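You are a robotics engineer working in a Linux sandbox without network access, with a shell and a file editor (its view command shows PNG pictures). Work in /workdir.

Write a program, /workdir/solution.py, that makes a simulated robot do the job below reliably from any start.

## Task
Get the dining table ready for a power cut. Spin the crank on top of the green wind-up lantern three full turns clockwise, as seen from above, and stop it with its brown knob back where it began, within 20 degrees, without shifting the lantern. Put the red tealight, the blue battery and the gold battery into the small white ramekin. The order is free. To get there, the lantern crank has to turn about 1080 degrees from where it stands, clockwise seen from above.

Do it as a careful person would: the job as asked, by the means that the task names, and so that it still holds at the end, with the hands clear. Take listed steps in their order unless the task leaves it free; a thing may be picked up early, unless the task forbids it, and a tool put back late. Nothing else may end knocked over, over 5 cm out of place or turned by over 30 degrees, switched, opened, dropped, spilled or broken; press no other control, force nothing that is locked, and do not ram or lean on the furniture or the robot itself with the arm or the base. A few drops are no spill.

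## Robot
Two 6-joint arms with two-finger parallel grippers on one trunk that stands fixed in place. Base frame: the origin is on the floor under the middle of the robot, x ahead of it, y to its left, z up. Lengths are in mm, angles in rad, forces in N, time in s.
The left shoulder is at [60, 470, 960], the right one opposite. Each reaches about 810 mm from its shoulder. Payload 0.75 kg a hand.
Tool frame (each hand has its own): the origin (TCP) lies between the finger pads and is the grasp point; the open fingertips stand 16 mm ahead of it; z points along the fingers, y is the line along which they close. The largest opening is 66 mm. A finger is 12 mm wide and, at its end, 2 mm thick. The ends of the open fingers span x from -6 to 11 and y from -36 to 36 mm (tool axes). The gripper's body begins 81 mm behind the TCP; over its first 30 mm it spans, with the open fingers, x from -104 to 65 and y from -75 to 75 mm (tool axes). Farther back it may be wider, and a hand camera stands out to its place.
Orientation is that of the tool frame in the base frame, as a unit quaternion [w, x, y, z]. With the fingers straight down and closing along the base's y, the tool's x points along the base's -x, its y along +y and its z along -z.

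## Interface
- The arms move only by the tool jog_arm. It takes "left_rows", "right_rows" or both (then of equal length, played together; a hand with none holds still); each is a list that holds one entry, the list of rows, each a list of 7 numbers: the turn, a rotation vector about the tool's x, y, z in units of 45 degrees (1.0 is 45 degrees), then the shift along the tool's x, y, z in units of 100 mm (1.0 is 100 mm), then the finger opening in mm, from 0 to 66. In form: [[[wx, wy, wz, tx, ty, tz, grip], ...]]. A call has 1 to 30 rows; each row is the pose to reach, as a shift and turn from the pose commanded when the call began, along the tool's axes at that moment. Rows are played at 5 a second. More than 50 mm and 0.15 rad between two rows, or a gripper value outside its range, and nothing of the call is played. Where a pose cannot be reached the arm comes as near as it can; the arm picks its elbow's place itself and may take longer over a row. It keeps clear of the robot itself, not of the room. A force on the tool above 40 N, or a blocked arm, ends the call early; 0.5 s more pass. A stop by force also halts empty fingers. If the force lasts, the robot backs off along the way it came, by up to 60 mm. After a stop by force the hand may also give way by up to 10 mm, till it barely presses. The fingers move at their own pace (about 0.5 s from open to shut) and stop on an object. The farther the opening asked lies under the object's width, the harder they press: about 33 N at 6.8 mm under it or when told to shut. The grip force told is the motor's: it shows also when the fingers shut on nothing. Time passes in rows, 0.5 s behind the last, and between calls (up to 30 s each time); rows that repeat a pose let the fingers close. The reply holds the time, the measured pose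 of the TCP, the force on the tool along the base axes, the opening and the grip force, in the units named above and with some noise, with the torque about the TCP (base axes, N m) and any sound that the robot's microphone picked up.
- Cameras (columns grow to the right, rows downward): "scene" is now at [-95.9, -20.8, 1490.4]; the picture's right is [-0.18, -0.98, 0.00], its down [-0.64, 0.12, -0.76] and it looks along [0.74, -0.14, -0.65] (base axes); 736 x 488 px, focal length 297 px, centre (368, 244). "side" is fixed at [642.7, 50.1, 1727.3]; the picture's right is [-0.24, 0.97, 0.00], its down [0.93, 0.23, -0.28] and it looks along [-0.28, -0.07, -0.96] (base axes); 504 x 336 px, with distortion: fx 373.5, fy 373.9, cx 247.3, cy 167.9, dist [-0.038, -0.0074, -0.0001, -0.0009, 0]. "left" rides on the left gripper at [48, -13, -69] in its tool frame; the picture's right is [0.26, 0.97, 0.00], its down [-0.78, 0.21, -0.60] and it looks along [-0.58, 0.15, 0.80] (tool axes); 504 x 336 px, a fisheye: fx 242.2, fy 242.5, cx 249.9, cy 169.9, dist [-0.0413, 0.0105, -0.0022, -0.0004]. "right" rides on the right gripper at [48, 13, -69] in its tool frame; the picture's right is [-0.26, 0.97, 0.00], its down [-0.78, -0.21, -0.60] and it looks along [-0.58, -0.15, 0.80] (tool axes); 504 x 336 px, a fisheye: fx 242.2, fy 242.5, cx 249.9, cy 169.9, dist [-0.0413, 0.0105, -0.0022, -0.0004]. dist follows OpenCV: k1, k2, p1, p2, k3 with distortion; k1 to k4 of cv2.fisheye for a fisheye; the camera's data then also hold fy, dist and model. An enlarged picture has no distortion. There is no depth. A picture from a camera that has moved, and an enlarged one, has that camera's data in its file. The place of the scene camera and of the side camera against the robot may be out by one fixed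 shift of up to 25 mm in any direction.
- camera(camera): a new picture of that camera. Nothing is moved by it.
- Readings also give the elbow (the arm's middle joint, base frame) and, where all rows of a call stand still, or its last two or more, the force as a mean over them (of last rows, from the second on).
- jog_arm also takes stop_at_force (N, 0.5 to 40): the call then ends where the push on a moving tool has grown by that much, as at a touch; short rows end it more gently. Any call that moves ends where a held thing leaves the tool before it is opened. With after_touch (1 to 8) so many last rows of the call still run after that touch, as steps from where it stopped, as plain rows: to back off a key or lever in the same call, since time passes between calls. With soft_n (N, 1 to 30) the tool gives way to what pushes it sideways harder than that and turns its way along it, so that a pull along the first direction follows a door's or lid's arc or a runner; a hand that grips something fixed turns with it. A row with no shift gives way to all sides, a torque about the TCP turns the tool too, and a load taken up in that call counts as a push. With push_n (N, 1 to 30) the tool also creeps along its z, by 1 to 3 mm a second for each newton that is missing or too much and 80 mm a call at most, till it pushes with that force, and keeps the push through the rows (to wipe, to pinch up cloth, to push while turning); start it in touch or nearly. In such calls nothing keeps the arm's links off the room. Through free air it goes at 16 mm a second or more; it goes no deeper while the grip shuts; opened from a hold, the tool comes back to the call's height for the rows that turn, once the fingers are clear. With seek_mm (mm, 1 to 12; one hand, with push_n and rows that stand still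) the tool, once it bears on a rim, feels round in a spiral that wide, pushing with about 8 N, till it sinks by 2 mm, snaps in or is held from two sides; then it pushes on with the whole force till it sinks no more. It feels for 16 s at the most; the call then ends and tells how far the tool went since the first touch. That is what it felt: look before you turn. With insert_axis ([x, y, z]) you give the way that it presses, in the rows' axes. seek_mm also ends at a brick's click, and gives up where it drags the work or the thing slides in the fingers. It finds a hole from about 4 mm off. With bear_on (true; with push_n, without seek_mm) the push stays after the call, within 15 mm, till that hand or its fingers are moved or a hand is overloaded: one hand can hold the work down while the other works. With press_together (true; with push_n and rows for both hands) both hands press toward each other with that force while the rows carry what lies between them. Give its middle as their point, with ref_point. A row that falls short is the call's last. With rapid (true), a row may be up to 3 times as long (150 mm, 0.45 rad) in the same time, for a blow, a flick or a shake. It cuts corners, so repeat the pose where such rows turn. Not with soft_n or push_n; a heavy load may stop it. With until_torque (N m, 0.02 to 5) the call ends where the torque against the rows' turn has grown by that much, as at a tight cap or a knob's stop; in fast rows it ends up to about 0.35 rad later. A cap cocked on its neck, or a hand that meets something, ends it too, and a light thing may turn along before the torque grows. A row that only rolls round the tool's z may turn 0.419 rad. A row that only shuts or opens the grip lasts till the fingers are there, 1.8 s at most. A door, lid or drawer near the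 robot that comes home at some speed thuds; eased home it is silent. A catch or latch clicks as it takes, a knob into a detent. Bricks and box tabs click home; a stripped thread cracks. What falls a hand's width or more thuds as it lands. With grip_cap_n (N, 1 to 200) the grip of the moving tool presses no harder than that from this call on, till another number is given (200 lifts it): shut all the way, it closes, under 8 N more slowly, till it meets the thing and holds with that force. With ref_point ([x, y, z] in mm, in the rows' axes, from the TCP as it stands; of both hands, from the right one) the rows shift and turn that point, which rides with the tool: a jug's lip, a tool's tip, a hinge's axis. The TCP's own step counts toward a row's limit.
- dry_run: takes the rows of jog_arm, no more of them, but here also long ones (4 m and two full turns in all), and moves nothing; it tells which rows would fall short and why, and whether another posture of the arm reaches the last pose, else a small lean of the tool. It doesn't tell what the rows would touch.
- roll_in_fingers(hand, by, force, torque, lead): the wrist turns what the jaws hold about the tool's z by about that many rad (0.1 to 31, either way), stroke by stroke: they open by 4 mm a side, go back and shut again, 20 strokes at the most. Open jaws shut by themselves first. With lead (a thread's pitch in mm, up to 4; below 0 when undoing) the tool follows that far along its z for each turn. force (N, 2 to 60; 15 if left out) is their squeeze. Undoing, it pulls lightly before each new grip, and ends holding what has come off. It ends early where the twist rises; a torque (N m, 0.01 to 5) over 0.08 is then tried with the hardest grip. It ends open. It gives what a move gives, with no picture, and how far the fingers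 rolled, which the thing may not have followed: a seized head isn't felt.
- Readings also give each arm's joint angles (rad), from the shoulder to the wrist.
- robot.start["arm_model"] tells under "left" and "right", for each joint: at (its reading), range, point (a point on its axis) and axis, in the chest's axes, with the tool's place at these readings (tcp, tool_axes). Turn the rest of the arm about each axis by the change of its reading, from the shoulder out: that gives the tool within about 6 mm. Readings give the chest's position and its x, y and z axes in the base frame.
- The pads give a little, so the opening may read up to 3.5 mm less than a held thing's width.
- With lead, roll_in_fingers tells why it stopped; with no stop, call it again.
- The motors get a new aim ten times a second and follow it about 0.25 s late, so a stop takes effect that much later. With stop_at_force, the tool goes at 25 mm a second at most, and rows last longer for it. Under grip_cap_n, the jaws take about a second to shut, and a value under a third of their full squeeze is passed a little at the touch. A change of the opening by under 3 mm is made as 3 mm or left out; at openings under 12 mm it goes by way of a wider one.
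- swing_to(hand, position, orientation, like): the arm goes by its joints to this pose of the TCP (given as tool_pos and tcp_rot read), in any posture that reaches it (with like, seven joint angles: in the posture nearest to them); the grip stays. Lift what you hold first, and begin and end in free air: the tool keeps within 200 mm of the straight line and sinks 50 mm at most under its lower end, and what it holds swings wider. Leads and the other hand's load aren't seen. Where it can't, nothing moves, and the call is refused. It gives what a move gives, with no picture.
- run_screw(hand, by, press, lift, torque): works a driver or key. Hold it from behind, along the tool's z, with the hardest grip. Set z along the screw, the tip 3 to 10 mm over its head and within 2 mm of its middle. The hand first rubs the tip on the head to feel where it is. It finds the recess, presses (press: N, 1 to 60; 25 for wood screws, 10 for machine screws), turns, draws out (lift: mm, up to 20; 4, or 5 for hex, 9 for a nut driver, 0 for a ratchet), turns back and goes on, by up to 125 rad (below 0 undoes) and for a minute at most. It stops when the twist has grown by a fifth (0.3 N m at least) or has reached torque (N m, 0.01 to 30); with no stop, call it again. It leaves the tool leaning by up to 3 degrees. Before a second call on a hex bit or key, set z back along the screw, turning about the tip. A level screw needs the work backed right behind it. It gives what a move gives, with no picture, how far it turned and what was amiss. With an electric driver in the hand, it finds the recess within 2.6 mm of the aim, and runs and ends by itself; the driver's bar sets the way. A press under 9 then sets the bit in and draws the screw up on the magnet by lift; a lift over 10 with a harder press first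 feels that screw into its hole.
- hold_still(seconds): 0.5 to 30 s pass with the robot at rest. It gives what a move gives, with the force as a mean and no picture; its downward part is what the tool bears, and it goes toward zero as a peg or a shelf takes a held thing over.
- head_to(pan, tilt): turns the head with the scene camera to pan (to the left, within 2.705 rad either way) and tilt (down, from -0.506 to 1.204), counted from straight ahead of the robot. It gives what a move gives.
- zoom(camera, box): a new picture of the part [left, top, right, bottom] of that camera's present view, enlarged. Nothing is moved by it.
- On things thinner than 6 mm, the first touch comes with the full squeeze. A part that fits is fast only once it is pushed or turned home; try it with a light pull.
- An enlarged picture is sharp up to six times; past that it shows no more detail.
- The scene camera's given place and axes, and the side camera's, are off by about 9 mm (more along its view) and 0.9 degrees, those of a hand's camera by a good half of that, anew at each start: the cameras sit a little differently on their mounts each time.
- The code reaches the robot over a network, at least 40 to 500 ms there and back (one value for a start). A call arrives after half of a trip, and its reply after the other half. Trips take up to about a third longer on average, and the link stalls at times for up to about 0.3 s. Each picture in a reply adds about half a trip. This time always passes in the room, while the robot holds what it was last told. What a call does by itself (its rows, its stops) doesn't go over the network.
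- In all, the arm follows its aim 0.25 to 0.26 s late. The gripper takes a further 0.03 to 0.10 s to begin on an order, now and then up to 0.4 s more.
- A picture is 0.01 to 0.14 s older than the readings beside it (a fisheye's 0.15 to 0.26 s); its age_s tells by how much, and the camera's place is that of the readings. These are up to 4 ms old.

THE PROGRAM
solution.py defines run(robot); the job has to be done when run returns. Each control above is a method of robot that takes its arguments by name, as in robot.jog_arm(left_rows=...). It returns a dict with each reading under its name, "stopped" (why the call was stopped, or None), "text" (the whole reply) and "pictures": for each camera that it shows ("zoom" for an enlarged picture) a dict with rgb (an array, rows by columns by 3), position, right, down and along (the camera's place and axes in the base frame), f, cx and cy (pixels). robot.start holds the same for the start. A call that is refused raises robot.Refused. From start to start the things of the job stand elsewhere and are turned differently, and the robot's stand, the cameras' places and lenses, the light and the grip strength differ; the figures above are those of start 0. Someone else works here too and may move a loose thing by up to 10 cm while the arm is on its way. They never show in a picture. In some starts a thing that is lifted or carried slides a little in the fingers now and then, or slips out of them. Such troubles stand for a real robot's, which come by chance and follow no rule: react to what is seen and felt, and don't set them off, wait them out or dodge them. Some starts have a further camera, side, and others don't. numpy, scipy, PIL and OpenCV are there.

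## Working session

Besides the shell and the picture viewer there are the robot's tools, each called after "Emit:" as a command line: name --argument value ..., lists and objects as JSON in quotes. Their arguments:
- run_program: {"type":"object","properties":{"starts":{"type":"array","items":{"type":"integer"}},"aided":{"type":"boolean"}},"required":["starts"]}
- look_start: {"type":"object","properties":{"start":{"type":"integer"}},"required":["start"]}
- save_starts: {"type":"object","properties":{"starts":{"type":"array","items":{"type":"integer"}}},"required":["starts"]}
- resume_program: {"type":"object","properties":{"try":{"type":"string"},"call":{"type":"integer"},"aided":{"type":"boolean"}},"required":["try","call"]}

Start 0 reads:
time_s: 0.0
left_tool_pos: [278.7, 81.2, 1061.3]
left_tcp_rot: [-0.003, 0.0, 1.0, 0.005]
left_contact_force: [0.0, -0.5, 1.3]
left_wrist_torque: [0.05, 0.01, 0.02]
left_width: 66.1
left_gripper_force: 0.0
left_joint angles: [1.058, 0.318, 0.0, 1.136, 0.0, 1.698, 1.058]
left_elbow: [134.0, 339.1, 1226.1]
right_tool_pos: [309.2, -173.2, 1126.7]
right_tcp_rot: [-0.003, 0.0, 1.0, -0.004]
right_contact_force: [0.6, 0.4, -0.5]
right_wrist_torque: [-0.09, 0.04, -0.04]
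right_width: 66.1
right_gripper_force: 0.1
right_joint angles: [0.873, 0.136, 0.0, 1.175, 0.0, 1.841, 0.873]
right_elbow: [124.0, -394.0, 1249.1]
chest position: [0.1, 0.2, 959.9]
chest axes: [[1.0, 0.0, 0.0], [0.0, 1.0, 0.0], [0.0, 0.0, 1.0]]
head pan, tilt: [-0.185, 0.712]
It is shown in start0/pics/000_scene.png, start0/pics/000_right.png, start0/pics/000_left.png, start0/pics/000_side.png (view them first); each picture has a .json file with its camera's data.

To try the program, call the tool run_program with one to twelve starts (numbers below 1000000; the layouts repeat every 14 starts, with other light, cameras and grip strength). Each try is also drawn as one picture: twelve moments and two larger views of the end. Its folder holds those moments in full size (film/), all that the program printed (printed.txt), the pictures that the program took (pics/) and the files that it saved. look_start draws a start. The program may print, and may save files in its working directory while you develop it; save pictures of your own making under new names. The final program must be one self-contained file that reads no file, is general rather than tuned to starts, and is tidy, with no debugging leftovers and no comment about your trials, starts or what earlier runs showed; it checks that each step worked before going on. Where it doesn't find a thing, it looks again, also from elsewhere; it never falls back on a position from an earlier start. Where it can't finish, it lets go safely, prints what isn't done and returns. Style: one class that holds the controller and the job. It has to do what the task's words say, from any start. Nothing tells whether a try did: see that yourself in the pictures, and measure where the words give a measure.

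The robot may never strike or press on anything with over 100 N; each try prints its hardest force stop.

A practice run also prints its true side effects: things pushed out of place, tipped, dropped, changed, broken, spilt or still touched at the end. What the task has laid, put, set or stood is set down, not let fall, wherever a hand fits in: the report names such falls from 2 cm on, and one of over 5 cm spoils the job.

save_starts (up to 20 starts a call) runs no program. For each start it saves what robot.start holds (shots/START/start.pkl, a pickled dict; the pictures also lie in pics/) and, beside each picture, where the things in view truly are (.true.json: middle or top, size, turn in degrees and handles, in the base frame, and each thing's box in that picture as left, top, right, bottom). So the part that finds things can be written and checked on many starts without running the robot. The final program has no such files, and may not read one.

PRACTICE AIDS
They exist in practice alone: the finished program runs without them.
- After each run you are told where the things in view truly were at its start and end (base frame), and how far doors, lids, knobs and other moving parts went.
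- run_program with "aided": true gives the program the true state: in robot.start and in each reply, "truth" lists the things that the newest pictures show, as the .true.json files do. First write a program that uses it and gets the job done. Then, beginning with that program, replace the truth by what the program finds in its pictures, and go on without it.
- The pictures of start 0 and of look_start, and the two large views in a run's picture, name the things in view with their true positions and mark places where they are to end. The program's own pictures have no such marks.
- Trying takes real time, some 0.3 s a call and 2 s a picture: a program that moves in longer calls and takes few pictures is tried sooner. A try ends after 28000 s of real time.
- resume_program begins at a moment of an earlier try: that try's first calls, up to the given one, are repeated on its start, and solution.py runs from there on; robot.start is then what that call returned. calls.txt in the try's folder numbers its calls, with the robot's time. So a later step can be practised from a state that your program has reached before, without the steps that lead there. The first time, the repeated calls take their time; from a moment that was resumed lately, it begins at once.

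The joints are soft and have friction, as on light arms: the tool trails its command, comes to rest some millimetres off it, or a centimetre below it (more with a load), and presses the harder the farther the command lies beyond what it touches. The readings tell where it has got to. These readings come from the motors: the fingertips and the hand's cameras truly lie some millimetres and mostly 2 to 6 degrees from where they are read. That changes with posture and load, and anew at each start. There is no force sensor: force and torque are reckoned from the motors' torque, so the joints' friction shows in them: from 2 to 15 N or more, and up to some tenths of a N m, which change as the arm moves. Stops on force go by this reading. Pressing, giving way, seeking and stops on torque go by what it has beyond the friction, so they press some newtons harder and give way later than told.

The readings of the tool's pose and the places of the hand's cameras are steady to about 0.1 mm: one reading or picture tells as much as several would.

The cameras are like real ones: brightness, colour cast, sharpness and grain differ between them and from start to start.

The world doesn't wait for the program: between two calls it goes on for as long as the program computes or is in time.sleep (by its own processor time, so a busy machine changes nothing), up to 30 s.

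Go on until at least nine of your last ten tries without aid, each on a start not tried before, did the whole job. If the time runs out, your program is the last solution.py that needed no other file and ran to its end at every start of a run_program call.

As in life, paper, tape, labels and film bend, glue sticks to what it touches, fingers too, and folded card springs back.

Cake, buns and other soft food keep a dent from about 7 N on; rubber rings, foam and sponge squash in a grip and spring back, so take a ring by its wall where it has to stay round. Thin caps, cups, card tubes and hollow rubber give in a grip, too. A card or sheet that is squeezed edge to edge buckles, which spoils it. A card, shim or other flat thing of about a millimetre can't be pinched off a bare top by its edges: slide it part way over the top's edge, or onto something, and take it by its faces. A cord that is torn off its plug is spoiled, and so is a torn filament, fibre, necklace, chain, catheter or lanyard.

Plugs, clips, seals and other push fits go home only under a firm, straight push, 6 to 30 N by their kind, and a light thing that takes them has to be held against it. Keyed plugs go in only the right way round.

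```bash
cd /workdir; ls -laR . | head -50; cat start0/pics/*.json; nproc; python3 -c "import cv2, scipy, numpy; print(cv2.__version__, scipy.__version__, numpy.__version__)"; python3 --version
```

```text
.:
total 16
drwxr-xr-x  4 agent agent 4096 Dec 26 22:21 .
drwxr-xr-x 22 root  root  4096 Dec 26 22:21 ..
drwxr-xr-x  2 agent agent 4096 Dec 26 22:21 pics
drwxr-xr-x  3 agent agent 4096 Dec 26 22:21 start0

./pics:
total 8
drwxr-xr-x 2 agent agent 4096 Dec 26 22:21 .
drwxr-xr-x 4 agent agent 4096 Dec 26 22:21 ..

./start0:
total 12
drwxr-xr-x 3 agent agent 4096 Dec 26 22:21 .
drwxr-xr-x 4 agent agent 4096 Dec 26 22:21 ..
drwxr-xr-x 2 agent agent 4096 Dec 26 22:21 pics

./start0/pics:
total 1356
drwxr-xr-x 2 agent agent   4096 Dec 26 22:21 .
drwxr-xr-x 3 agent agent   4096 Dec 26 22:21 ..
-rw-r--r-- 1 agent agent    273 Jan  1  1970 000_left.json
-rw-r--r-- 1 agent agent 244045 Jan  1  1970 000_left.png
-rw-r--r-- 1 agent agent    275 Jan  1  1970 000_right.json
-rw-r--r-- 1 agent agent 235337 Jan  1  1970 000_right.png
-rw-r--r-- 1 agent agent    196 Jan  1  1970 000_scene.json
-rw-r--r-- 1 agent agent 606368 Jan  1  1970 000_scene.png
-rw-r--r-- 1 agent agent    275 Jan  1  1970 000_side.json
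-rw-r--r-- 1 agent agent 266513 Jan  1  1970 000_side.png
{"position": [231.0, 66.8, 1131.0], "right": [-0.2566, 0.9665, 0.0118], "down": [0.7785, 0.1994, 0.5952], "along": [0.5728, 0.1619, -0.8036], "f": 242.2, "cx": 249.9, "cy": 169.9, "fy": 242.5, "dist": [-0.0413, 0.0105, -0.0022, -0.0004], "model": "fisheye", "age_s": 0.233}{"position": [261.4, -158.7, 1196.5], "right": [0.255, 0.9669, -0.0073], "down": [0.7789, -0.201, 0.5941], "along": [0.5729, -0.1571, -0.8044], "f": 242.2, "cx": 249.9, "cy": 169.9, "fy": 242.5, "dist": [-0.0413, 0.0105, -0.0022, -0.0004], "model": "fisheye", "age_s": 0.229}{"position": [-95.9, -20.8, 1490.4], "right": [-0.1842, -0.9829, 0.0], "down": [-0.642, 0.1203, -0.7572], "along": [0.7443, -0.1395, -0.6531], "f": 297.1, "cx": 368.0, "cy": 244.0, "age_s": 0.083}{"position": [642.7, 50.1, 1727.3], "right": [-0.2405, 0.9707, 0.0], "down": [0.9305, 0.2305, -0.2847], "along": [-0.2763, -0.0685, -0.9586], "f": 373.5, "cx": 247.3, "cy": 167.9, "fy": 373.9, "dist": [-0.038, -0.0074, -0.0001, -0.0009, 0], "model": "radial", "age_s": 0.069}2
4.12.0 1.16.1 2.3.5
Python 3.13.15
```

View /workdir/start0/pics/000_scene.png

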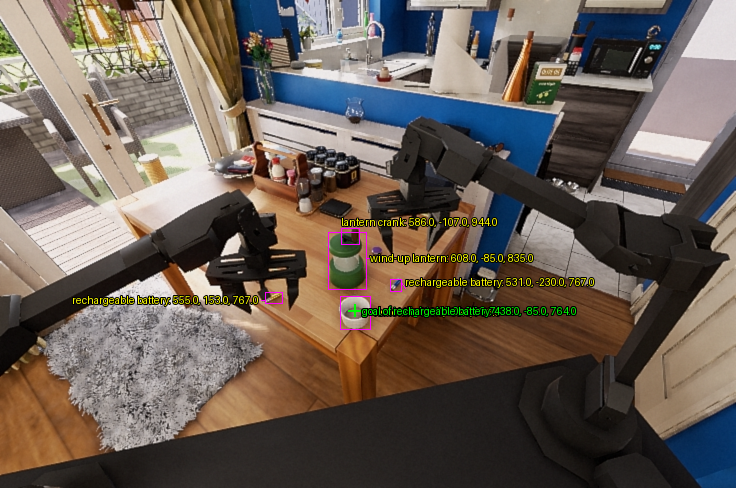

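View /workdir/start0/pics/000_right.png

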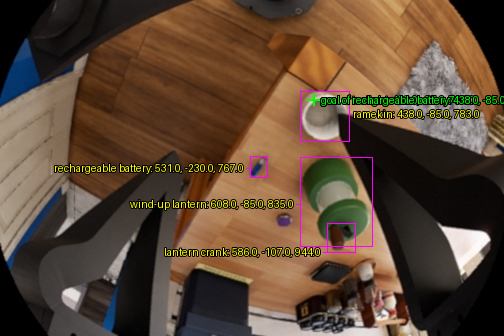

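View /workdir/start0/pics/000_left.png

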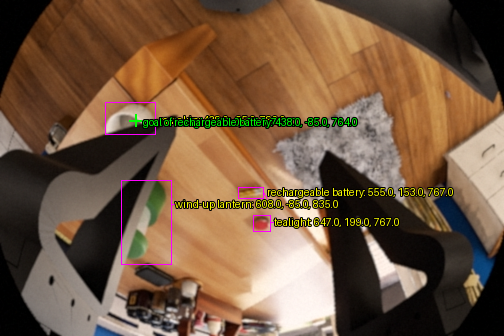

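View /workdir/start0/pics/000_side.png

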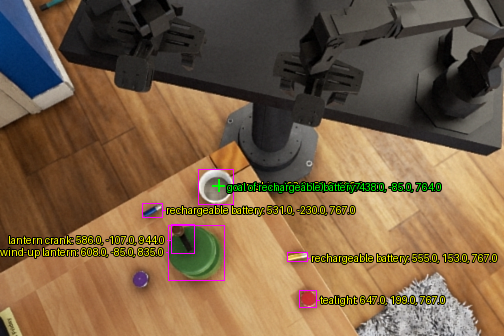

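Emit:
save_starts --starts '[0,1,2,3,4,5,6,7,8,9,10,11,12,13,14,15,16,17,18,19]'

```text
shots/0: start.pkl, pics/000_scene.true.json, pics/000_right.true.json, pics/000_left.true.json, pics/000_side.true.json
shots/1: start.pkl, pics/000_scene.true.json, pics/000_right.true.json, pics/000_left.true.json, pics/000_side.true.json
shots/2: start.pkl, pics/000_scene.true.json, pics/000_right.true.json, pics/000_left.true.json, pics/000_side.true.json
shots/3: start.pkl, pics/000_scene.true.json, pics/000_right.true.json, pics/000_left.true.json, pics/000_side.true.json
shots/4: start.pkl, pics/000_scene.true.json, pics/000_right.true.json, pics/000_left.true.json, pics/000_side.true.json
shots/5: start.pkl, pics/000_scene.true.json, pics/000_right.true.json, pics/000_left.true.json, pics/000_side.true.json
shots/6: start.pkl, pics/000_scene.true.json, pics/000_right.true.json, pics/000_left.true.json, pics/000_side.true.json
shots/7: start.pkl, pics/000_scene.true.json, pics/000_right.true.json, pics/000_left.true.json, pics/000_side.true.json
shots/8: start.pkl, pics/000_scene.true.json, pics/000_right.true.json, pics/000_left.true.json, pics/000_side.true.json
shots/9: start.pkl, pics/000_scene.true.json, pics/000_right.true.json, pics/000_left.true.json, pics/000_side.true.json
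shots/10: start.pkl, pics/000_scene.true.json, pics/000_right.true.json, pics/000_left.true.json, pics/000_side.true.json
shots/11: start.pkl, pics/000_scene.true.json, pics/000_right.true.json, pics/000_left.true.json, pics/000_side.true.json
shots/12: start.pkl, pics/000_scene.true.json, pics/000_right.true.json, pics/000_left.true.json, pics/000_side.true.json
shots/13: start.pkl, pics/000_scene.true.json, pics/000_right.true.json, pics/000_left.true.json, pics/000_side.true.json
shots/14: start.pkl, pics/000_scene.true.json, pics/000_right.true.json, pics/000_left.true.json, pics/000_side.true.json
shots/15: start.pkl, pics/000_scene.true.json, pics/000_right.true.json, pics/000_left.true.json, pics/000_side.true.json
shots/16: start.pkl, pics/000_scene.true.json, pics/000_right.true.json, pics/000_left.true.json, pics/000_side.true.json
shots/17: start.pkl, pics/000_scene.true.json, pics/000_right.true.json, pics/000_left.true.json, pics/000_side.true.json
shots/18: start.pkl, pics/000_scene.true.json, pics/000_right.true.json, pics/000_left.true.json, pics/000_side.true.json
shots/19: start.pkl, pics/000_scene.true.json, pics/000_right.true.json, pics/000_left.true.json, pics/000_side.true.json
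```

```bash
cd /workdir; ls shots/0 shots/0/pics; cat shots/0/pics/*.true.json; python3 -c "
import pickle
d=pickle.load(open('shots/0/start.pkl','rb'))
for k,v in d.items():
    if k=='pictures':
        for c,p in v.items():
            print(c,{a:(b if a!='rgb' else b.shape) for a,b in p.items()})
    else: print(k,':',v)
"
```

```text
shots/0:
pics
start.pkl

shots/0/pics:
000_left.json
000_left.png
000_left.true.json
000_right.json
000_right.png
000_right.true.json
000_scene.json
000_scene.png
000_scene.true.json
000_side.json
000_side.png
000_side.true.json
{"time_s": 0.0, "things": [{"name": "lantern crank", "centre": [586.0, -107.0, 944.0], "handles": [[580.0, -113.0, 955.0]], "moves": "turns", "axis": [0.0, 0.0, -1.0], "pivot": [608.0, -85.0, 910.0], "now": 0.0, "shut_open": [0.0, 360.0]}, {"name": "tealight", "centre": [647.0, 199.0, 767.0], "size": [38.0, 38.0, 15.0], "yaw": 102.0, "tilt": 0, "foot_top_z": [760.0, 775.0], "box": [253, 215, 270, 231]}, {"name": "ramekin", "top": [438.0, -85.0, 764.0], "size": [52.0, 52.0], "yaw": -135.0}, {"name": "rechargeable battery", "centre": [531.0, -230.0, 767.0], "size": [50.0, 15.0, 15.0], "yaw": 134.0, "tilt": 0, "foot_top_z": [760.0, 775.0]}, {"name": "rechargeable battery", "centre": [555.0, 153.0, 767.0], "size": [50.0, 15.0, 15.0], "yaw": 115.0, "tilt": 0, "foot_top_z": [760.0, 775.0], "box": [238, 187, 263, 198]}, {"name": "ramekin", "centre": [438.0, -85.0, 783.0], "size": [86.0, 84.0, 45.0], "yaw": -135.0, "tilt": 0, "foot_top_z": [760.0, 805.0], "box": [105, 102, 155, 134]}, {"name": "wind-up lantern", "centre": [608.0, -85.0, 835.0], "size": [123.0, 123.0, 150.0], "yaw": -135.0, "tilt": 0, "foot_top_z": [760.0, 910.0], "box": [121, 180, 171, 264]}]}{"time_s": 0.0, "things": [{"name": "lantern crank", "centre":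 [586.0, -107.0, 944.0], "handles": [[580.0, -113.0, 955.0]], "moves": "turns", "axis": [0.0, 0.0, -1.0], "pivot": [608.0, -85.0, 910.0], "now": 0.0, "shut_open": [0.0, 360.0], "box": [327, 223, 355, 252]}, {"name": "tealight", "centre": [647.0, 199.0, 767.0], "size": [38.0, 38.0, 15.0], "yaw": 102.0, "tilt": 0, "foot_top_z": [760.0, 775.0]}, {"name": "ramekin", "top": [438.0, -85.0, 764.0], "size": [52.0, 52.0], "yaw": -135.0}, {"name": "rechargeable battery", "centre": [531.0, -230.0, 767.0], "size": [50.0, 15.0, 15.0], "yaw": 134.0, "tilt": 0, "foot_top_z": [760.0, 775.0], "box": [250, 156, 267, 177]}, {"name": "rechargeable battery", "centre": [555.0, 153.0, 767.0], "size": [50.0, 15.0, 15.0], "yaw": 115.0, "tilt": 0, "foot_top_z": [760.0, 775.0]}, {"name": "ramekin", "centre": [438.0, -85.0, 783.0], "size": [86.0, 84.0, 45.0], "yaw": -135.0, "tilt": 0, "foot_top_z": [760.0, 805.0], "box": [300, 91, 349, 141]}, {"name": "wind-up lantern", "centre": [608.0, -85.0, 835.0], "size": [123.0, 123.0, 150.0], "yaw": -135.0, "tilt": 0, "foot_top_z": [760.0, 910.0], "box": [300, 157, 372, 246]}]}{"time_s": 0.0, "things": [{"name": "lantern crank", "centre": [586.0, -107.0, 944.0], "handles": [[580.0, -113.0, 955.0]], "moves": "turns", "axis": [0.0, 0.0, -1.0], "pivot": [608.0, -85.0, 910.0], "now": 0.0, "shut_open": [0.0, 360.0], "box": [341, 228, 359, 244]}, {"name": "tealight", "centre": [647.0, 199.0, 767.0], "size": [38.0, 38.0, 15.0], "yaw": 102.0, "tilt": 0, "foot_top_z": [760.0, 775.0]}, {"name": "ramekin", "top": [438.0, -85.0, 764.0], "size": [52.0, 52.0], "yaw": -135.0}, {"name": "rechargeable battery", "centre": [531.0, -230.0, 767.0], "size": [50.0, 15.0, 15.0], "yaw": 134.0, "tilt": 0, "foot_top_z": [760.0, 775.0], "box": [390, 279, 401, 291]}, {"name": "rechargeable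 battery", "centre": [555.0, 153.0, 767.0], "size": [50.0, 15.0, 15.0], "yaw": 115.0, "tilt": 0, "foot_top_z": [760.0, 775.0], "box": [265, 292, 282, 303]}, {"name": "ramekin", "centre": [438.0, -85.0, 783.0], "size": [86.0, 84.0, 45.0], "yaw": -135.0, "tilt": 0, "foot_top_z": [760.0, 805.0], "box": [340, 296, 370, 329]}, {"name": "wind-up lantern", "centre": [608.0, -85.0, 835.0], "size": [123.0, 123.0, 150.0], "yaw": -135.0, "tilt": 0, "foot_top_z": [760.0, 910.0], "box": [328, 232, 366, 289]}]}{"time_s": 0.0, "things": [{"name": "lantern crank", "centre": [586.0, -107.0, 944.0], "handles": [[580.0, -113.0, 955.0]], "moves": "turns", "axis": [0.0, 0.0, -1.0], "pivot": [608.0, -85.0, 910.0], "now": 0.0, "shut_open": [0.0, 360.0], "box": [171, 224, 194, 253]}, {"name": "tealight", "centre": [647.0, 199.0, 767.0], "size": [38.0, 38.0, 15.0], "yaw": 102.0, "tilt": 0, "foot_top_z": [760.0, 775.0], "box": [299, 290, 316, 307]}, {"name": "ramekin", "top": [438.0, -85.0, 764.0], "size": [52.0, 52.0], "yaw": -135.0}, {"name": "rechargeable battery", "centre": [531.0, -230.0, 767.0], "size": [50.0, 15.0, 15.0], "yaw": 134.0, "tilt": 0, "foot_top_z": [760.0, 775.0], "box": [142, 203, 162, 217]}, {"name": "rechargeable battery", "centre": [555.0, 153.0, 767.0], "size": [50.0, 15.0, 15.0], "yaw": 115.0, "tilt": 0, "foot_top_z": [760.0, 775.0], "box": [287, 252, 307, 261]}, {"name": "ramekin", "centre": [438.0, -85.0, 783.0], "size": [86.0, 84.0, 45.0], "yaw": -135.0, "tilt": 0, "foot_top_z": [760.0, 805.0], "box": [198, 169, 233, 204]}, {"name": "wind-up lantern", "centre": [608.0, -85.0, 835.0], "size": [123.0, 123.0, 150.0], "yaw": -135.0, "tilt": 0, "foot_top_z": [760.0, 910.0], "box": [168, 225, 224, 280]}]}stopped : None
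text : time_s: 0.0
left_tool_pos: [278.7, 81.2, 1061.3]
left_tcp_rot: [-0.003, 0.0, 1.0, 0.005]
left_contact_force: [0.0, -0.5, 1.3]
left_wrist_torque: [0.05, 0.01, 0.02]
left_width: 66.1
left_gripper_force: 0.0
left_joint angles: [1.058, 0.318, 0.0, 1.136, 0.0, 1.698, 1.058]
left_elbow: [134.0, 339.1, 1226.1]
right_tool_pos: [309.2, -173.2, 1126.7]
right_tcp_rot: [-0.003, 0.0, 1.0, -0.004]
right_contact_force: [0.6, 0.4, -0.5]
right_wrist_torque: [-0.09, 0.04, -0.04]
right_width: 66.1
right_gripper_force: 0.1
right_joint angles: [0.873, 0.136, 0.0, 1.175, 0.0, 1.841, 0.873]
right_elbow: [124.0, -394.0, 1249.1]
chest position: [0.1, 0.2, 959.9]
chest axes: [[1.0, 0.0, 0.0], [0.0, 1.0, 0.0], [0.0, 0.0, 1.0]]
head pan, tilt: [-0.185, 0.712]
time_s : 0.0
left_tool_pos : [278.7, 81.2, 1061.3]
left_tcp_rot : [-0.003, 0.0, 1.0, 0.005]
left_contact_force : [0.0, -0.5, 1.3]
left_wrist_torque : [0.05, 0.01, 0.02]
left_width : 66.1
left_gripper_force : 0.0
left_joint angles : [1.058, 0.318, 0.0, 1.136, 0.0, 1.698, 1.058]
left_elbow : [134.0, 339.1, 1226.1]
right_tool_pos : [309.2, -173.2, 1126.7]
right_tcp_rot : [-0.003, 0.0, 1.0, -0.004]
right_contact_force : [0.6, 0.4, -0.5]
right_wrist_torque : [-0.09, 0.04, -0.04]
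right_width : 66.1
right_gripper_force : 0.1
right_joint angles : [0.873, 0.136, 0.0, 1.175, 0.0, 1.841, 0.873]
right_elbow : [124.0, -394.0, 1249.1]
chest position : [0.1, 0.2, 959.9]
chest axes : [[1.0, 0.0, 0.0], [0.0, 1.0, 0.0], [0.0, 0.0, 1.0]]
head pan, tilt : [-0.185, 0.712]
scene {'position': array([ -95.9,  -20.8, 1490.4]), 'right': array([-0.1842, -0.9829,  0.    ]), 'down': array([-0.642 ,  0.1203, -0.7572]), 'along': array([ 0.7443, -0.1395, -0.6531]), 'f': 297.1, 'cx': 368.0, 'cy': 244.0, 'age_s': 0.083, 'rgb': (488, 736, 3)}
right {'position': array([ 261.4, -158.7, 1196.5]), 'right': array([ 0.255 ,  0.9669, -0.0073]), 'down': array([ 0.7789, -0.201 ,  0.5941]), 'along': array([ 0.5729, -0.1571, -0.8044]), 'f': 242.2, 'cx': 249.9, 'cy': 169.9, 'fy': 242.5, 'dist': array([-0.0413,  0.0105, -0.0022, -0.0004]), 'model': 'fisheye', 'age_s': 0.229, 'rgb': (336, 504, 3)}
left {'position': array([ 231. ,   66.8, 1131. ]), 'right': array([-0.2566,  0.9665,  0.0118]), 'down': array([0.7785, 0.1994, 0.5952]), 'along': array([ 0.5728,  0.1619, -0.8036]), 'f': 242.2, 'cx': 249.9, 'cy': 169.9, 'fy': 242.5, 'dist': array([-0.0413,  0.0105, -0.0022, -0.0004]), 'model': 'fisheye', 'age_s': 0.233, 'rgb': (336, 504, 3)}
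side {'position': array([ 642.7,   50.1, 1727.3]), 'right': array([-0.2405,  0.9707,  0.    ]), 'down': array([ 0.9305,  0.2305, -0.2847]), 'along': array([-0.2763, -0.0685, -0.9586]), 'f': 373.5, 'cx': 247.3, 'cy': 167.9, 'fy': 373.9, 'dist': array([-0.038 , -0.0074, -0.0001, -0.0009,  0.    ]), 'model': 'radial', 'age_s': 0.069, 'rgb': (336, 504, 3)}
arm_model : {'left': {'at': [1.05837, 0.31782, 0.0, 1.13673, 0.00017, 1.69855, 1.05697], 'range': [[-3.05433, 3.05433], [-1.81514, 1.22173], [0.0, 0.0], [0.03491, 3.10669], [-3.05433, 3.05433], [-1.8326, 2.19911], [-3.05433, 3.05433]], 'point': [[60.0, 470.0, -48.0], [60.0, 470.0, 0.0], [60.0, 470.0, 0.0], [133.7, 339.0, 266.4], [231.1, 165.9, 289.6], [279.8, 79.3, 301.2], [279.2, 80.3, 196.4]], 'axis': [[0.0, 0.0, -1.0], [0.8715, 0.4904, 0.0], [0.0, 0.0, 0.0], [0.8715, 0.4904, 0.0], [-0.487, 0.8656, -0.116], [0.8715, 0.4903, -0.0001], [0.0058, -0.0099, 0.9999]], 'slides': [False, False, False, False, False, False, False], 'tcp': [278.7, 81.3, 101.4], 'tool_axes': [[-1.0, 0.0006, 0.005], [0.0006, 1.0, 0.0099], [-0.005, 0.0099, -0.9999]]}, 'right': {'at': [0.87249, 0.13579, 0.0, 1.17443, 0.00017, 1.8408, 0.87197], 'range': [[-3.05433, 3.05433], [-1.81514, 1.22173], [0.0, 0.0], [0.03491, 3.10669], [-3.05433, 3.05433], [-1.8326, 2.19911], [-3.05433, 3.05433]], 'point': [[60.0, -470.0, -48.1], [60.0, -470.0, 0.0], [60.0, -470.0, 0.0], [124.0, -393.7, 289.2], [248.3, -245.7, 340.7], [310.4, -171.7, 366.5], [309.8, -172.4, 261.7]], 'axis': [[0.0, 0.0, 1.0], [-0.7659, 0.6429, 0.0], [0.0, 0.0, 0.0], [-0.7659, 0.6429, 0.0], [0.6212, 0.7401, 0.2577], [-0.7659, 0.6429, 0.0002], [-0.0062, -0.0071, -1.0]], 'slides': [False, False, False, False, False, False, False], 'tcp': [309.2, -173.1, 166.8], 'tool_axes': [[-1.0, 0.0003, 0.0054], [0.0003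, 1.0, -0.0071], [-0.0054, -0.0071, -1.0]]}}
```

```bash
cd /workdir; mkdir -p tmp; cat > tmp/summ.py <<'E'
import pickle, json, numpy as np, glob
for s in range(20):
    d=pickle.load(open(f'shots/{s}/start.pkl','rb'))
    print('==',s,list(d['pictures']),d['left_tool_pos'],d['right_tool_pos'],d['head pan, tilt'],d['chest position'],d['pictures']['scene']['position'],d['pictures']['scene']['f'],d['pictures']['scene']['rgb'].shape, d['pictures']['left']['f'])
    seen={}
    for f in glob.glob(f'shots/{s}/pics/*.true.json'):
        for t in json.load(open(f))['things']:
            seen[(t['name'],str(t.get('centre',t.get('top'))))]=t
    for k,t in sorted(seen.items()):
        print('   ',{a:b for a,b in t.items() if a not in('box','moves','shut_open','axis','tilt')})
E
python3 tmp/summ.py | head -130
```

```text
== 0 ['scene', 'right', 'left', 'side'] [278.7, 81.2, 1061.3] [309.2, -173.2, 1126.7] [-0.185, 0.712] [0.1, 0.2, 959.9] [ -95.9  -20.8 1490.4] 297.1 (488, 736, 3) 242.2
    {'name': 'lantern crank', 'centre': [586.0, -107.0, 944.0], 'handles': [[580.0, -113.0, 955.0]], 'pivot': [608.0, -85.0, 910.0], 'now': 0.0}
    {'name': 'ramekin', 'top': [438.0, -85.0, 764.0], 'size': [52.0, 52.0], 'yaw': -135.0}
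    {'name': 'ramekin', 'centre': [438.0, -85.0, 783.0], 'size': [86.0, 84.0, 45.0], 'yaw': -135.0, 'foot_top_z': [760.0, 805.0]}
    {'name': 'rechargeable battery', 'centre': [531.0, -230.0, 767.0], 'size': [50.0, 15.0, 15.0], 'yaw': 134.0, 'foot_top_z': [760.0, 775.0]}
    {'name': 'rechargeable battery', 'centre': [555.0, 153.0, 767.0], 'size': [50.0, 15.0, 15.0], 'yaw': 115.0, 'foot_top_z': [760.0, 775.0]}
    {'name': 'tealight', 'centre': [647.0, 199.0, 767.0], 'size': [38.0, 38.0, 15.0], 'yaw': 102.0, 'foot_top_z': [760.0, 775.0]}
    {'name': 'wind-up lantern', 'centre': [608.0, -85.0, 835.0], 'size': [123.0, 123.0, 150.0], 'yaw': -135.0, 'foot_top_z': [760.0, 910.0]}
== 1 ['scene', 'right', 'left', 'side'] [273.4, 97.3, 1061.7] [326.5, -137.8, 1060.9] [-0.03, 0.803] [-0.1, -0.1, 959.9] [-100.4   -3.2 1480.4] 285.0 (488, 736, 3) 242.2
    {'name': 'lantern crank', 'centre': [586.0, -36.0, 944.0], 'handles': [[580.0, -42.0, 955.0]], 'pivot': [608.0, -14.0, 910.0], 'now': 0.0}
    {'name': 'ramekin', 'top': [438.0, -14.0, 764.0], 'size': [52.0, 52.0], 'yaw': -135.0}
    {'name': 'ramekin', 'centre': [438.0, -14.0, 783.0], 'size': [86.0, 84.0, 45.0], 'yaw': -135.0, 'foot_top_z': [760.0, 805.0]}
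    {'name': 'rechargeable battery', 'centre': [424.0, 67.0, 767.0], 'size': [50.0, 15.0, 15.0], 'yaw': 54.0, 'foot_top_z': [760.0, 775.0]}
    {'name': 'rechargeable battery', 'centre': [534.0, -118.0, 767.0], 'size': [50.0, 15.0, 15.0], 'yaw': -74.0, 'foot_top_z': [760.0, 775.0]}
    {'name': 'tealight', 'centre': [648.0, 117.0, 767.0], 'size': [38.0, 38.0, 15.0], 'yaw': 156.0, 'foot_top_z': [760.0, 775.0]}
    {'name': 'wind-up lantern', 'centre': [608.0, -14.0, 835.0], 'size': [123.0, 123.0, 150.0], 'yaw': -135.0, 'foot_top_z': [760.0, 910.0]}
== 2 ['scene', 'right', 'left', 'side'] [308.2, 174.4, 1061.3] [319.3, -153.2, 1062.1] [-0.199, 0.806] [0.1, -0.1, 960.1] [-102.6  -21.2 1480. ] 306.0 (488, 736, 3) 242.2
    {'name': 'lantern crank', 'centre': [586.0, -36.0, 944.0], 'handles': [[580.0, -42.0, 955.0]], 'pivot': [608.0, -14.0, 910.0], 'now': 0.0}
    {'name': 'ramekin', 'top': [438.0, -14.0, 764.0], 'size': [52.0, 52.0], 'yaw': -135.0}
    {'name': 'ramekin', 'centre': [438.0, -14.0, 783.0], 'size': [86.0, 84.0, 45.0], 'yaw': -135.0, 'foot_top_z': [760.0, 805.0]}
    {'name': 'rechargeable battery', 'centre': [545.0, 81.0, 767.0], 'size': [50.0, 15.0, 15.0], 'yaw': -158.0, 'foot_top_z': [760.0, 775.0]}
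    {'name': 'rechargeable battery', 'centre': [617.0, -240.0, 767.0], 'size': [50.0, 15.0, 15.0], 'yaw': 154.0, 'foot_top_z': [760.0, 775.0]}
    {'name': 'tealight', 'centre': [650.0, 275.0, 767.0], 'size': [38.0, 38.0, 15.0], 'yaw': 149.0, 'foot_top_z': [760.0, 775.0]}
    {'name': 'wind-up lantern', 'centre': [608.0, -14.0, 835.0], 'size': [123.0, 123.0, 150.0], 'yaw': -135.0, 'foot_top_z': [760.0, 910.0]}
== 3 ['scene', 'right', 'left', 'side'] [277.1, 87.6, 1061.3] [312.1, -167.5, 1062.1] [-0.335, 0.714] [-0.1, -0.1, 959.9] [-100.3  -37.1 1490.3] 281.6 (488, 736, 3) 242.2
    {'name': 'lantern crank', 'centre': [551.0, -71.0, 944.0], 'handles': [[544.0, -78.0, 955.0]], 'pivot': [573.0, -49.0, 910.0], 'now': 0.0}
    {'name': 'ramekin', 'top': [403.0, -49.0, 764.0], 'size': [52.0, 52.0], 'yaw': -135.0}
    {'name': 'ramekin', 'centre': [403.0, -49.0, 783.0], 'size': [86.0, 84.0, 45.0], 'yaw': -135.0, 'foot_top_z': [760.0, 805.0]}
    {'name': 'rechargeable battery', 'centre': [433.0, 61.0, 767.0], 'size': [50.0, 15.0, 15.0], 'yaw': 142.0, 'foot_top_z': [760.0, 775.0]}
    {'name': 'rechargeable battery', 'centre': [482.0, -207.0, 767.0], 'size': [50.0, 15.0, 15.0], 'yaw': 14.0, 'foot_top_z': [760.0, 775.0]}
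    {'name': 'tealight', 'centre': [533.0, 188.0, 767.0], 'size': [38.0, 38.0, 15.0], 'yaw': -39.0, 'foot_top_z': [760.0, 775.0]}
    {'name': 'wind-up lantern', 'centre': [573.0, -49.0, 835.0], 'size': [123.0, 123.0, 150.0], 'yaw': -135.0, 'foot_top_z': [760.0, 910.0]}
== 4 ['scene', 'right', 'left', 'side'] [313.4, 164.9, 1062.1] [284.0, -59.1, 1060.4] [0.197, 0.658] [-0.1, -0.1, 959.9] [ -92.8   22.8 1496.7] 360.2 (488, 736, 3) 242.2
    {'name': 'lantern crank', 'centre': [622.0, -1.0, 944.0], 'handles': [[615.0, -7.0, 955.0]], 'pivot': [643.0, 21.0, 910.0], 'now': 0.0}
    {'name': 'ramekin', 'top': [474.0, 21.0, 764.0], 'size': [52.0, 52.0], 'yaw': -135.0}
    {'name': 'ramekin', 'centre': [474.0, 21.0, 783.0], 'size': [86.0, 84.0, 45.0], 'yaw': -135.0, 'foot_top_z': [760.0, 805.0]}
    {'name': 'rechargeable battery', 'centre': [538.0, -98.0, 767.0], 'size': [50.0, 15.0, 15.0], 'yaw': -96.0, 'foot_top_z': [760.0, 775.0]}
    {'name': 'rechargeable battery', 'centre': [595.0, 263.0, 767.0], 'size': [50.0, 15.0, 15.0], 'yaw': 80.0, 'foot_top_z': [760.0, 775.0]}
    {'name': 'tealight', 'centre': [552.0, 134.0, 767.0], 'size': [38.0, 38.0, 15.0], 'yaw': 58.0, 'foot_top_z': [760.0, 775.0]}
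    {'name': 'wind-up lantern', 'centre': [643.0, 21.0, 835.0], 'size': [123.0, 123.0, 150.0], 'yaw': -135.0, 'foot_top_z': [760.0, 910.0]}
== 5 ['scene', 'right', 'left', 'side'] [262.6, 124.7, 1087.1] [282.4, -64.8, 1060.9] [-0.22, 0.695] [0.1, 0.1, 959.9] [ -95.6  -25.  1492.4] 368.9 (488, 736, 3) 242.2
    {'name': 'lantern crank', 'centre': [551.0, -1.0, 944.0], 'handles': [[544.0, -7.0, 955.0]], 'pivot': [573.0, 21.0, 910.0], 'now': 0.0}
    {'name': 'ramekin', 'top': [403.0, 21.0, 764.0], 'size': [52.0, 52.0], 'yaw': -135.0}
    {'name': 'ramekin', 'centre': [403.0, 21.0, 783.0], 'size': [86.0, 84.0, 45.0], 'yaw': -135.0, 'foot_top_z': [760.0, 805.0]}
    {'name': 'rechargeable battery', 'centre': [502.0, 195.0, 767.0], 'size': [50.0, 15.0, 15.0], 'yaw': -94.0, 'foot_top_z': [760.0, 775.0]}
    {'name': 'rechargeable battery', 'centre': [540.0, -199.0, 767.0], 'size': [50.0, 15.0, 15.0], 'yaw': -82.0, 'foot_top_z': [760.0, 775.0]}
    {'name': 'tealight', 'centre': [489.0, 113.0, 767.0], 'size': [38.0, 38.0, 15.0], 'yaw': 176.0, 'foot_top_z': [760.0, 775.0]}
    {'name': 'wind-up lantern', 'centre': [573.0, 21.0, 835.0], 'size': [123.0, 123.0, 150.0], 'yaw': -135.0, 'foot_top_z': [760.0, 910.0]}
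== 6 ['scene', 'right', 'left', 'side'] [269.8, 106.5, 1061.7] [275.2, -91.8, 1061.5] [0.056, 0.993] [0.1, -0.1, 960.1] [-116.4    5.1 1461.6] 286.5 (488, 736, 3) 242.2
    {'name': 'lantern crank', 'centre': [551.0, -71.0, 944.0], 'handles': [[544.0, -78.0, 955.0]], 'pivot': [573.0, -49.0, 910.0], 'now': 0.0}
    {'name': 'ramekin', 'top': [403.0, -49.0, 764.0], 'size': [52.0, 52.0], 'yaw': -135.0}
    {'name': 'ramekin', 'centre': [403.0, -49.0, 783.0], 'size': [86.0, 84.0, 45.0], 'yaw': -135.0, 'foot_top_z': [760.0, 805.0]}
    {'name': 'rechargeable battery', 'centre': [535.0, 190.0, 767.0], 'size': [50.0, 15.0, 15.0], 'yaw': -132.0, 'foot_top_z': [760.0, 775.0]}
    {'name': 'rechargeable battery', 'centre': [552.0, -160.0, 767.0], 'size': [50.0, 15.0, 15.0], 'yaw': 153.0, 'foot_top_z': [760.0, 775.0]}
    {'name': 'tealight', 'centre': [597.0, 109.0, 767.0], 'size': [38.0, 38.0, 15.0], 'yaw': 118.0, 'foot_top_z': [760.0, 775.0]}
    {'name': 'wind-up lantern', 'centre': [573.0, -49.0, 835.0], 'size': [123.0, 123.0, 150.0], 'yaw': -135.0, 'foot_top_z': [760.0, 910.0]}
== 7 ['scene', 'right', 'left', 'side'] [298.6, 191.3, 1122.2] [274.6, -92.4, 1060.9] [-0.188, 0.716] [0.1, 0.1, 960.0] [ -96.1  -21.2 1490. ] 375.2 (488, 736, 3) 242.2
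    {'name': 'lantern crank', 'centre': [551.0, -1.0, 944.0], 'handles': [[544.0, -7.0, 955.0]], 'pivot': [573.0, 21.0, 910.0], 'now': 0.0}
    {'name': 'ramekin', 'top': [403.0, 21.0, 764.0], 'size': [52.0, 52.0], 'yaw': -135.0}
    {'name': 'ramekin', 'centre': [403.0, 21.0, 783.0], 'size': [86.0, 84.0, 45.0], 'yaw': -135.0, 'foot_top_z': [760.0, 805.0]}
    {'name': 'rechargeable battery', 'centre': [444.0, 83.0, 767.0], 'size': [50.0, 15.0, 15.0], 'yaw': -29.0, 'foot_top_z': [760.0, 775.0]}
    {'name': 'rechargeable battery', 'centre': [465.0, -129.0, 767.0], 'size': [50.0, 15.0, 15.0], 'yaw': 102.0, 'foot_top_z': [760.0, 775.0]}
    {'name': 'tealight', 'centre': [581.0, 153.0, 767.0], 'size': [38.0, 38.0, 15.0], 'yaw': -126.0, 'foot_top_z': [760.0, 775.0]}
    {'name': 'wind-up lantern', 'centre': [573.0, 21.0, 835.0], 'size': [123.0, 123.0, 150.0], 'yaw': -135.0, 'foot_top_z': [760.0, 910.0]}
== 8 ['scene', 'right', 'left', 'side'] [319.8, 153.1, 1061.4] [323.6, -145.1, 1061.2] [-0.07, 0.948] [0.0, 0.1, 960.0] [-112.4   -6.7 1465.9] 302.5 (488, 736, 3) 242.2
    {'name': 'lantern crank', 'centre': [551.0, -71.0, 944.0], 'handles': [[544.0, -78.0, 955.0]], 'pivot': [573.0, -49.0, 910.0], 'now': 0.0}
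    {'name': 'ramekin', 'top': [403.0, -49.0, 764.0], 'size': [52.0, 52.0], 'yaw': -135.0}
    {'name': 'ramekin', 'centre': [403.0, -49.0, 783.0], 'size': [86.0, 84.0, 45.0], 'yaw': -135.0, 'foot_top_z': [760.0, 805.0]}
    {'name': 'rechargeable battery', 'centre': [459.0, 104.0, 767.0], 'size': [50.0, 15.0, 15.0], 'yaw': -152.0, 'foot_top_z': [760.0, 775.0]}
    {'name': 'rechargeable battery', 'centre': [622.0, -249.0, 767.0], 'size': [50.0, 15.0, 15.0], 'yaw': -149.0, 'foot_top_z': [760.0, 775.0]}
    {'name': 'tealight', 'centre': [525.0, 94.0, 767.0], 'size': [38.0, 38.0, 15.0], 'yaw': -131.0, 'foot_top_z': [760.0, 775.0]}
    {'name': 'wind-up lantern', 'centre': [573.0, -49.0, 835.0], 'size': [123.0, 123.0, 150.0], 'yaw': -135.0, 'foot_top_z': [760.0, 910.0]}
== 9 ['scene', 'right', 'left', 'side'] [422.7, 314.9, 1062.2] [287.6, -40.8, 1084.8] [0.014, 0.969] [0.0, 0.2, 960.1] [-1.1400e+02  1.4000e+00  1.4639e+03] 308.5 (488, 736, 3) 242.2
    {'name': 'lantern crank', 'centre': [586.0, 35.0, 944.0], 'handles': [[580.0, 28.0, 955.0]], 'pivot': [608.0, 57.0, 910.0], 'now': 0.0}
    {'name': 'ramekin', 'top': [438.0, 57.0, 764.0], 'size': [52.0, 52.0], 'yaw': -135.0}
    {'name': 'ramekin', 'centre': [438.0, 57.0, 783.0], 'size': [86.0, 84.0, 45.0], 'yaw': -135.0, 'foot_top_z': [760.0, 805.0]}
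    {'name': 'rechargeable battery', 'centre': [487.0, 168.0, 767.0], 'size': [50.0, 15.0, 15.0], 'yaw': -156.0, 'foot_top_z': [760.0, 775.0]}
    {'name': 'rechargeable battery', 'centre': [514.0, -66.0, 767.0], 'size': [50.0, 15.0, 15.0], 'yaw': 175.0, 'foot_top_z': [760.0, 775.0]}
    {'name': 'tealight', 'centre': [595.0, 235.0, 767.0], 'size': [38.0, 38.0, 15.0], 'yaw': 70.0, 'foot_top_z': [760.0, 775.0]}
    {'name': 'wind-up lantern', 'centre': [608.0, 57.0, 835.0], 'size': [123.0, 123.0, 150.0], 'yaw': -135.0, 'foot_top_z': [760.0, 910.0]}
== 10 ['scene', 'right', 'left', 'side'] [282.2, 65.4, 1061.1] [315.1, -162.8, 1062.5] [0.194, 0.881] [0.0, -0.0, 960.1] [-108.3   19.4 1472.2] 278.3 (488, 736, 3) 242.2
    {'name': 'lantern crank', 'centre': [586.0, -107.0, 944.0], 'handles': [[580.0, -113.0, 955.0]], 'pivot': [608.0, -85.0, 910.0], 'now': 0.0}
    {'name': 'ramekin', 'top': [438.0, -85.0, 764.0], 'size': [52.0, 52.0], 'yaw': -135.0}
    {'name': 'ramekin', 'centre': [438.0, -85.0, 783.0], 'size': [86.0, 84.0, 45.0], 'yaw': -135.0, 'foot_top_z': [760.0, 805.0]}
    {'name': 'rechargeable battery', 'centre': [457.0, 27.0, 767.0], 'size': [50.0, 15.0, 15.0], 'yaw': 115.0, 'foot_top_z': [760.0, 775.0]}
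    {'name': 'rechargeable battery', 'centre': [552.0, -204.0, 767.0], 'size': [50.0, 15.0, 15.0], 'yaw': 35.0, 'foot_top_z': [760.0, 775.0]}
    {'name': 'tealight', 'centre': [609.0, 131.0, 767.0], 'size': [38.0, 38.0, 15.0], 'yaw': 51.0, 'foot_top_z': [760.0, 775.0]}
    {'name': 'wind-up lantern', 'centre': [608.0, -85.0, 835.0], 'size': [123.0, 123.0, 150.0], 'yaw': -135.0, 'foot_top_z': [760.0, 910.0]}
== 11 ['scene', 'right', 'left', 'side'] [271.3, 103.2, 1061.5] [273.7, -95.8, 1061.6] [0.246, 0.901] [0.0, -0.0, 960.0] [-111.1   24.2 1470.3] 283.8 (488, 736, 3) 242.2
    {'name': 'lantern crank', 'centre': [586.0, -36.0, 944.0], 'handles': [[580.0, -42.0, 955.0]], 'pivot': [608.0, -14.0, 910.0], 'now': 0.0}
    {'name': 'ramekin', 'top': [438.0, -14.0, 764.0], 'size': [52.0, 52.0], 'yaw': -135.0}
    {'name': 'ramekin', 'centre': [438.0, -14.0, 783.0], 'size': [86.0, 84.0, 45.0], 'yaw': -135.0, 'foot_top_z': [760.0, 805.0]}
    {'name': 'rechargeable battery', 'centre': [540.0, -172.0, 767.0], 'size': [50.0, 15.0, 15.0], 'yaw': 108.0, 'foot_top_z': [760.0, 775.0]}
    {'name': 'rechargeable battery', 'centre': [554.0, 87.0, 767.0], 'size': [50.0, 15.0, 15.0], 'yaw': -161.0, 'foot_top_z': [760.0, 775.0]}
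    {'name': 'tealight', 'centre': [537.0, 152.0, 767.0], 'size': [38.0, 38.0, 15.0], 'yaw': 61.0, 'foot_top_z': [760.0, 775.0]}
    {'name': 'wind-up lantern', 'centre': [608.0, -14.0, 835.0], 'size': [123.0, 123.0, 150.0], 'yaw': -135.0, 'foot_top_z': [760.0, 910.0]}
== 12 ['scene', 'right', 'left', 'side'] [283.4, 62.7, 1060.9] [320.2, -150.8, 1061.9] [0.136, 0.621] [-0.0, 0.1, 960.0] [ -89.6   16.  1501. ] 293.7 (488, 736, 3) 242.2
    {'name': 'lantern crank', 'centre': [586.0, -107.0, 944.0], 'handles': [[580.0, -113.0, 955.0]], 'pivot': [608.0, -85.0, 910.0], 'now': 0.0}
    {'name': 'ramekin', 'top': [438.0, -85.0, 764.0], 'size': [52.0, 52.0], 'yaw': -135.0}
    {'name': 'ramekin', 'centre': [438.0, -85.0, 783.0], 'size': [86.0, 84.0, 45.0], 'yaw': -135.0, 'foot_top_z': [760.0, 805.0]}
    {'name': 'rechargeable battery', 'centre': [515.0, -11.0, 767.0], 'size': [50.0, 15.0, 15.0], 'yaw': -44.0, 'foot_top_z': [760.0, 775.0]}
    {'name': 'rechargeable battery', 'centre': [619.0, -195.0, 767.0], 'size': [50.0, 15.0, 15.0], 'yaw': 44.0, 'foot_top_z': [760.0, 775.0]}
    {'name': 'tealight', 'centre': [549.0, 120.0, 767.0], 'size': [38.0, 38.0, 15.0], 'yaw': 123.0, 'foot_top_z': [760.0, 775.0]}
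    {'name': 'wind-up lantern', 'centre': [608.0, -85.0, 835.0], 'size': [123.0, 123.0, 150.0], 'yaw': -135.0, 'foot_top_z': [760.0, 910.0]}
== 13 ['scene', 'right', 'left', 'side'] [320.6, 150.8, 1061.5] [327.8, -134.2, 1061.1] [-0.091, 0.661] [0.1, -0.0, 959.8] [ -91.3  -10.5 1496.3] 374.8 (488, 736, 3) 242.2
    {'name': 'lantern crank', 'centre': [586.0, -36.0, 944.0], 'handles': [[580.0, -42.0, 955.0]], 'pivot': [608.0, -14.0, 910.0], 'now': 0.0}
    {'name': 'ramekin', 'top': [438.0, -14.0, 764.0], 'size': [52.0, 52.0], 'yaw': -135.0}
    {'name': 'ramekin', 'centre': [438.0, -14.0, 783.0], 'size': [86.0, 84.0, 45.0], 'yaw': -135.0, 'foot_top_z': [760.0, 805.0]}
    {'name': 'rechargeable battery', 'centre': [453.0, 95.0, 767.0], 'size': [50.0, 15.0, 15.0], 'yaw': -69.0, 'foot_top_z': [760.0, 775.0]}
    {'name': 'rechargeable battery', 'centre': [574.0, -218.0, 767.0], 'size': [50.0, 15.0, 15.0], 'yaw': -80.0, 'foot_top_z': [760.0, 775.0]}
    {'name': 'tealight', 'centre': [679.0, 204.0, 767.0], 'size': [38.0, 38.0, 15.0], 'yaw': -90.0, 'foot_top_z': [760.0, 775.0]}
    {'name': 'wind-up lantern', 'centre': [608.0, -14.0, 835.0], 'size': [123.0, 123.0, 150.0], 'yaw': -135.0, 'foot_top_z': [760.0, 910.0]}
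== 14 ['scene', 'right', 'left', 'side'] [269.1, 109.1, 1113.4] [317.0, -157.7, 1061.9] [-0.093, 0.681] [-0.1, -0.1, 960.1] [ -92.4  -10.7 1494. ] 282.5 (488, 736, 3) 242.2
    {'name': 'lantern crank', 'centre': [586.0, -107.0, 944.0], 'handles': [[580.0, -113.0, 955.0]], 'pivot': [608.0, -85.0, 910.0], 'now': 0.0}
    {'name': 'ramekin', 'top': [438.0, -85.0, 764.0], 'size': [52.0, 52.0], 'yaw': -135.0}
    {'name': 'ramekin', 'centre': [438.0, -85.0, 783.0], 'size': [86.0, 84.0, 45.0], 'yaw': -135.0, 'foot_top_z': [760.0, 805.0]}
    {'name': 'rechargeable battery', 'centre': [531.0, -230.0, 767.0], 'size': [50.0, 15.0, 15.0], 'yaw': 134.0, 'foot_top_z': [760.0, 775.0]}
    {'name': 'rechargeable battery', 'centre': [555.0, 153.0, 767.0], 'size': [50.0, 15.0, 15.0], 'yaw': 115.0, 'foot_top_z': [760.0, 775.0]}
    {'name': 'tealight', 'centre': [647.0, 199.0, 767.0], 'size': [38.0, 38.0, 15.0], 'yaw': 102.0, 'foot_top_z': [760.0, 775.0]}
    {'name': 'wind-up lantern', 'centre': [608.0, -85.0, 835.0], 'size': [123.0, 123.0, 150.0], 'yaw': -135.0, 'foot_top_z': [760.0, 910.0]}
== 15 ['scene', 'right', 'left', 'side'] [264.4, 119.7, 1108.0] [320.4, -151.6, 1061.7] [-0.106, 0.864] [0.1, 0.0, 959.9] [-105.6  -10.9 1474. ] 288.1 (488, 736, 3) 242.2
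    {'name': 'lantern crank', 'centre': [586.0, -36.0, 944.0], 'handles': [[580.0, -42.0, 955.0]], 'pivot': [608.0, -14.0, 910.0], 'now': 0.0}
    {'name': 'ramekin', 'top': [438.0, -14.0, 764.0], 'size': [52.0, 52.0], 'yaw': -135.0}
    {'name': 'ramekin', 'centre': [438.0, -14.0, 783.0], 'size': [86.0, 84.0, 45.0], 'yaw': -135.0, 'foot_top_z': [760.0, 805.0]}
    {'name': 'rechargeable battery', 'centre': [424.0, 67.0, 767.0], 'size': [50.0, 15.0, 15.0], 'yaw': 54.0, 'foot_top_z': [760.0, 775.0]}
    {'name': 'rechargeable battery', 'centre': [534.0, -118.0, 767.0], 'size': [50.0, 15.0, 15.0], 'yaw': -74.0, 'foot_top_z': [760.0, 775.0]}
    {'name': 'tealight', 'centre': [648.0, 117.0, 767.0], 'size': [38.0, 38.0, 15.0], 'yaw': 156.0, 'foot_top_z': [760.0, 775.0]}
    {'name': 'wind-up lantern', 'centre': [608.0, -14.0, 835.0], 'size': [123.0, 123.0, 150.0], 'yaw': -135.0, 'foot_top_z': [760.0, 910.0]}
== 16 ['scene', 'right', 'left', 'side'] [264.5, 118.8, 1090.2] [325.4, -139.4, 1061.6] [0.082, 0.85] [0.1, -0.2, 960.0] [-104.2    8.4 1475.5] 365.7 (488, 736, 3) 242.2
    {'name': 'lantern crank', 'centre': [586.0, -36.0, 944.0], 'handles': [[580.0, -42.0, 955.0]], 'pivot': [608.0, -14.0, 910.0], 'now': 0.0}
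```

```bash
cd /workdir; cat > tmp/mont.py <<'E'
import pickle, numpy as np, cv2
for part,rng in enumerate([range(0,6),range(6,12),range(12,18)]):
    ims=[pickle.load(open(f'shots/{s}/start.pkl','rb'))['pictures']['scene']['rgb'][:,:,::-1].copy() for s in rng]
    for s,i in zip(rng,ims): cv2.putText(i,str(s),(10,30),0,1,(0,255,255),2)
    ims=[cv2.resize(i,(736,488)) for i in ims]
    m=np.vstack([np.hstack(ims[i:i+2]) for i in (0,2,4)])
    cv2.imwrite(f'tmp/scene{part}.png',m)
E
python3 tmp/mont.py
```

```text
(no output)
```

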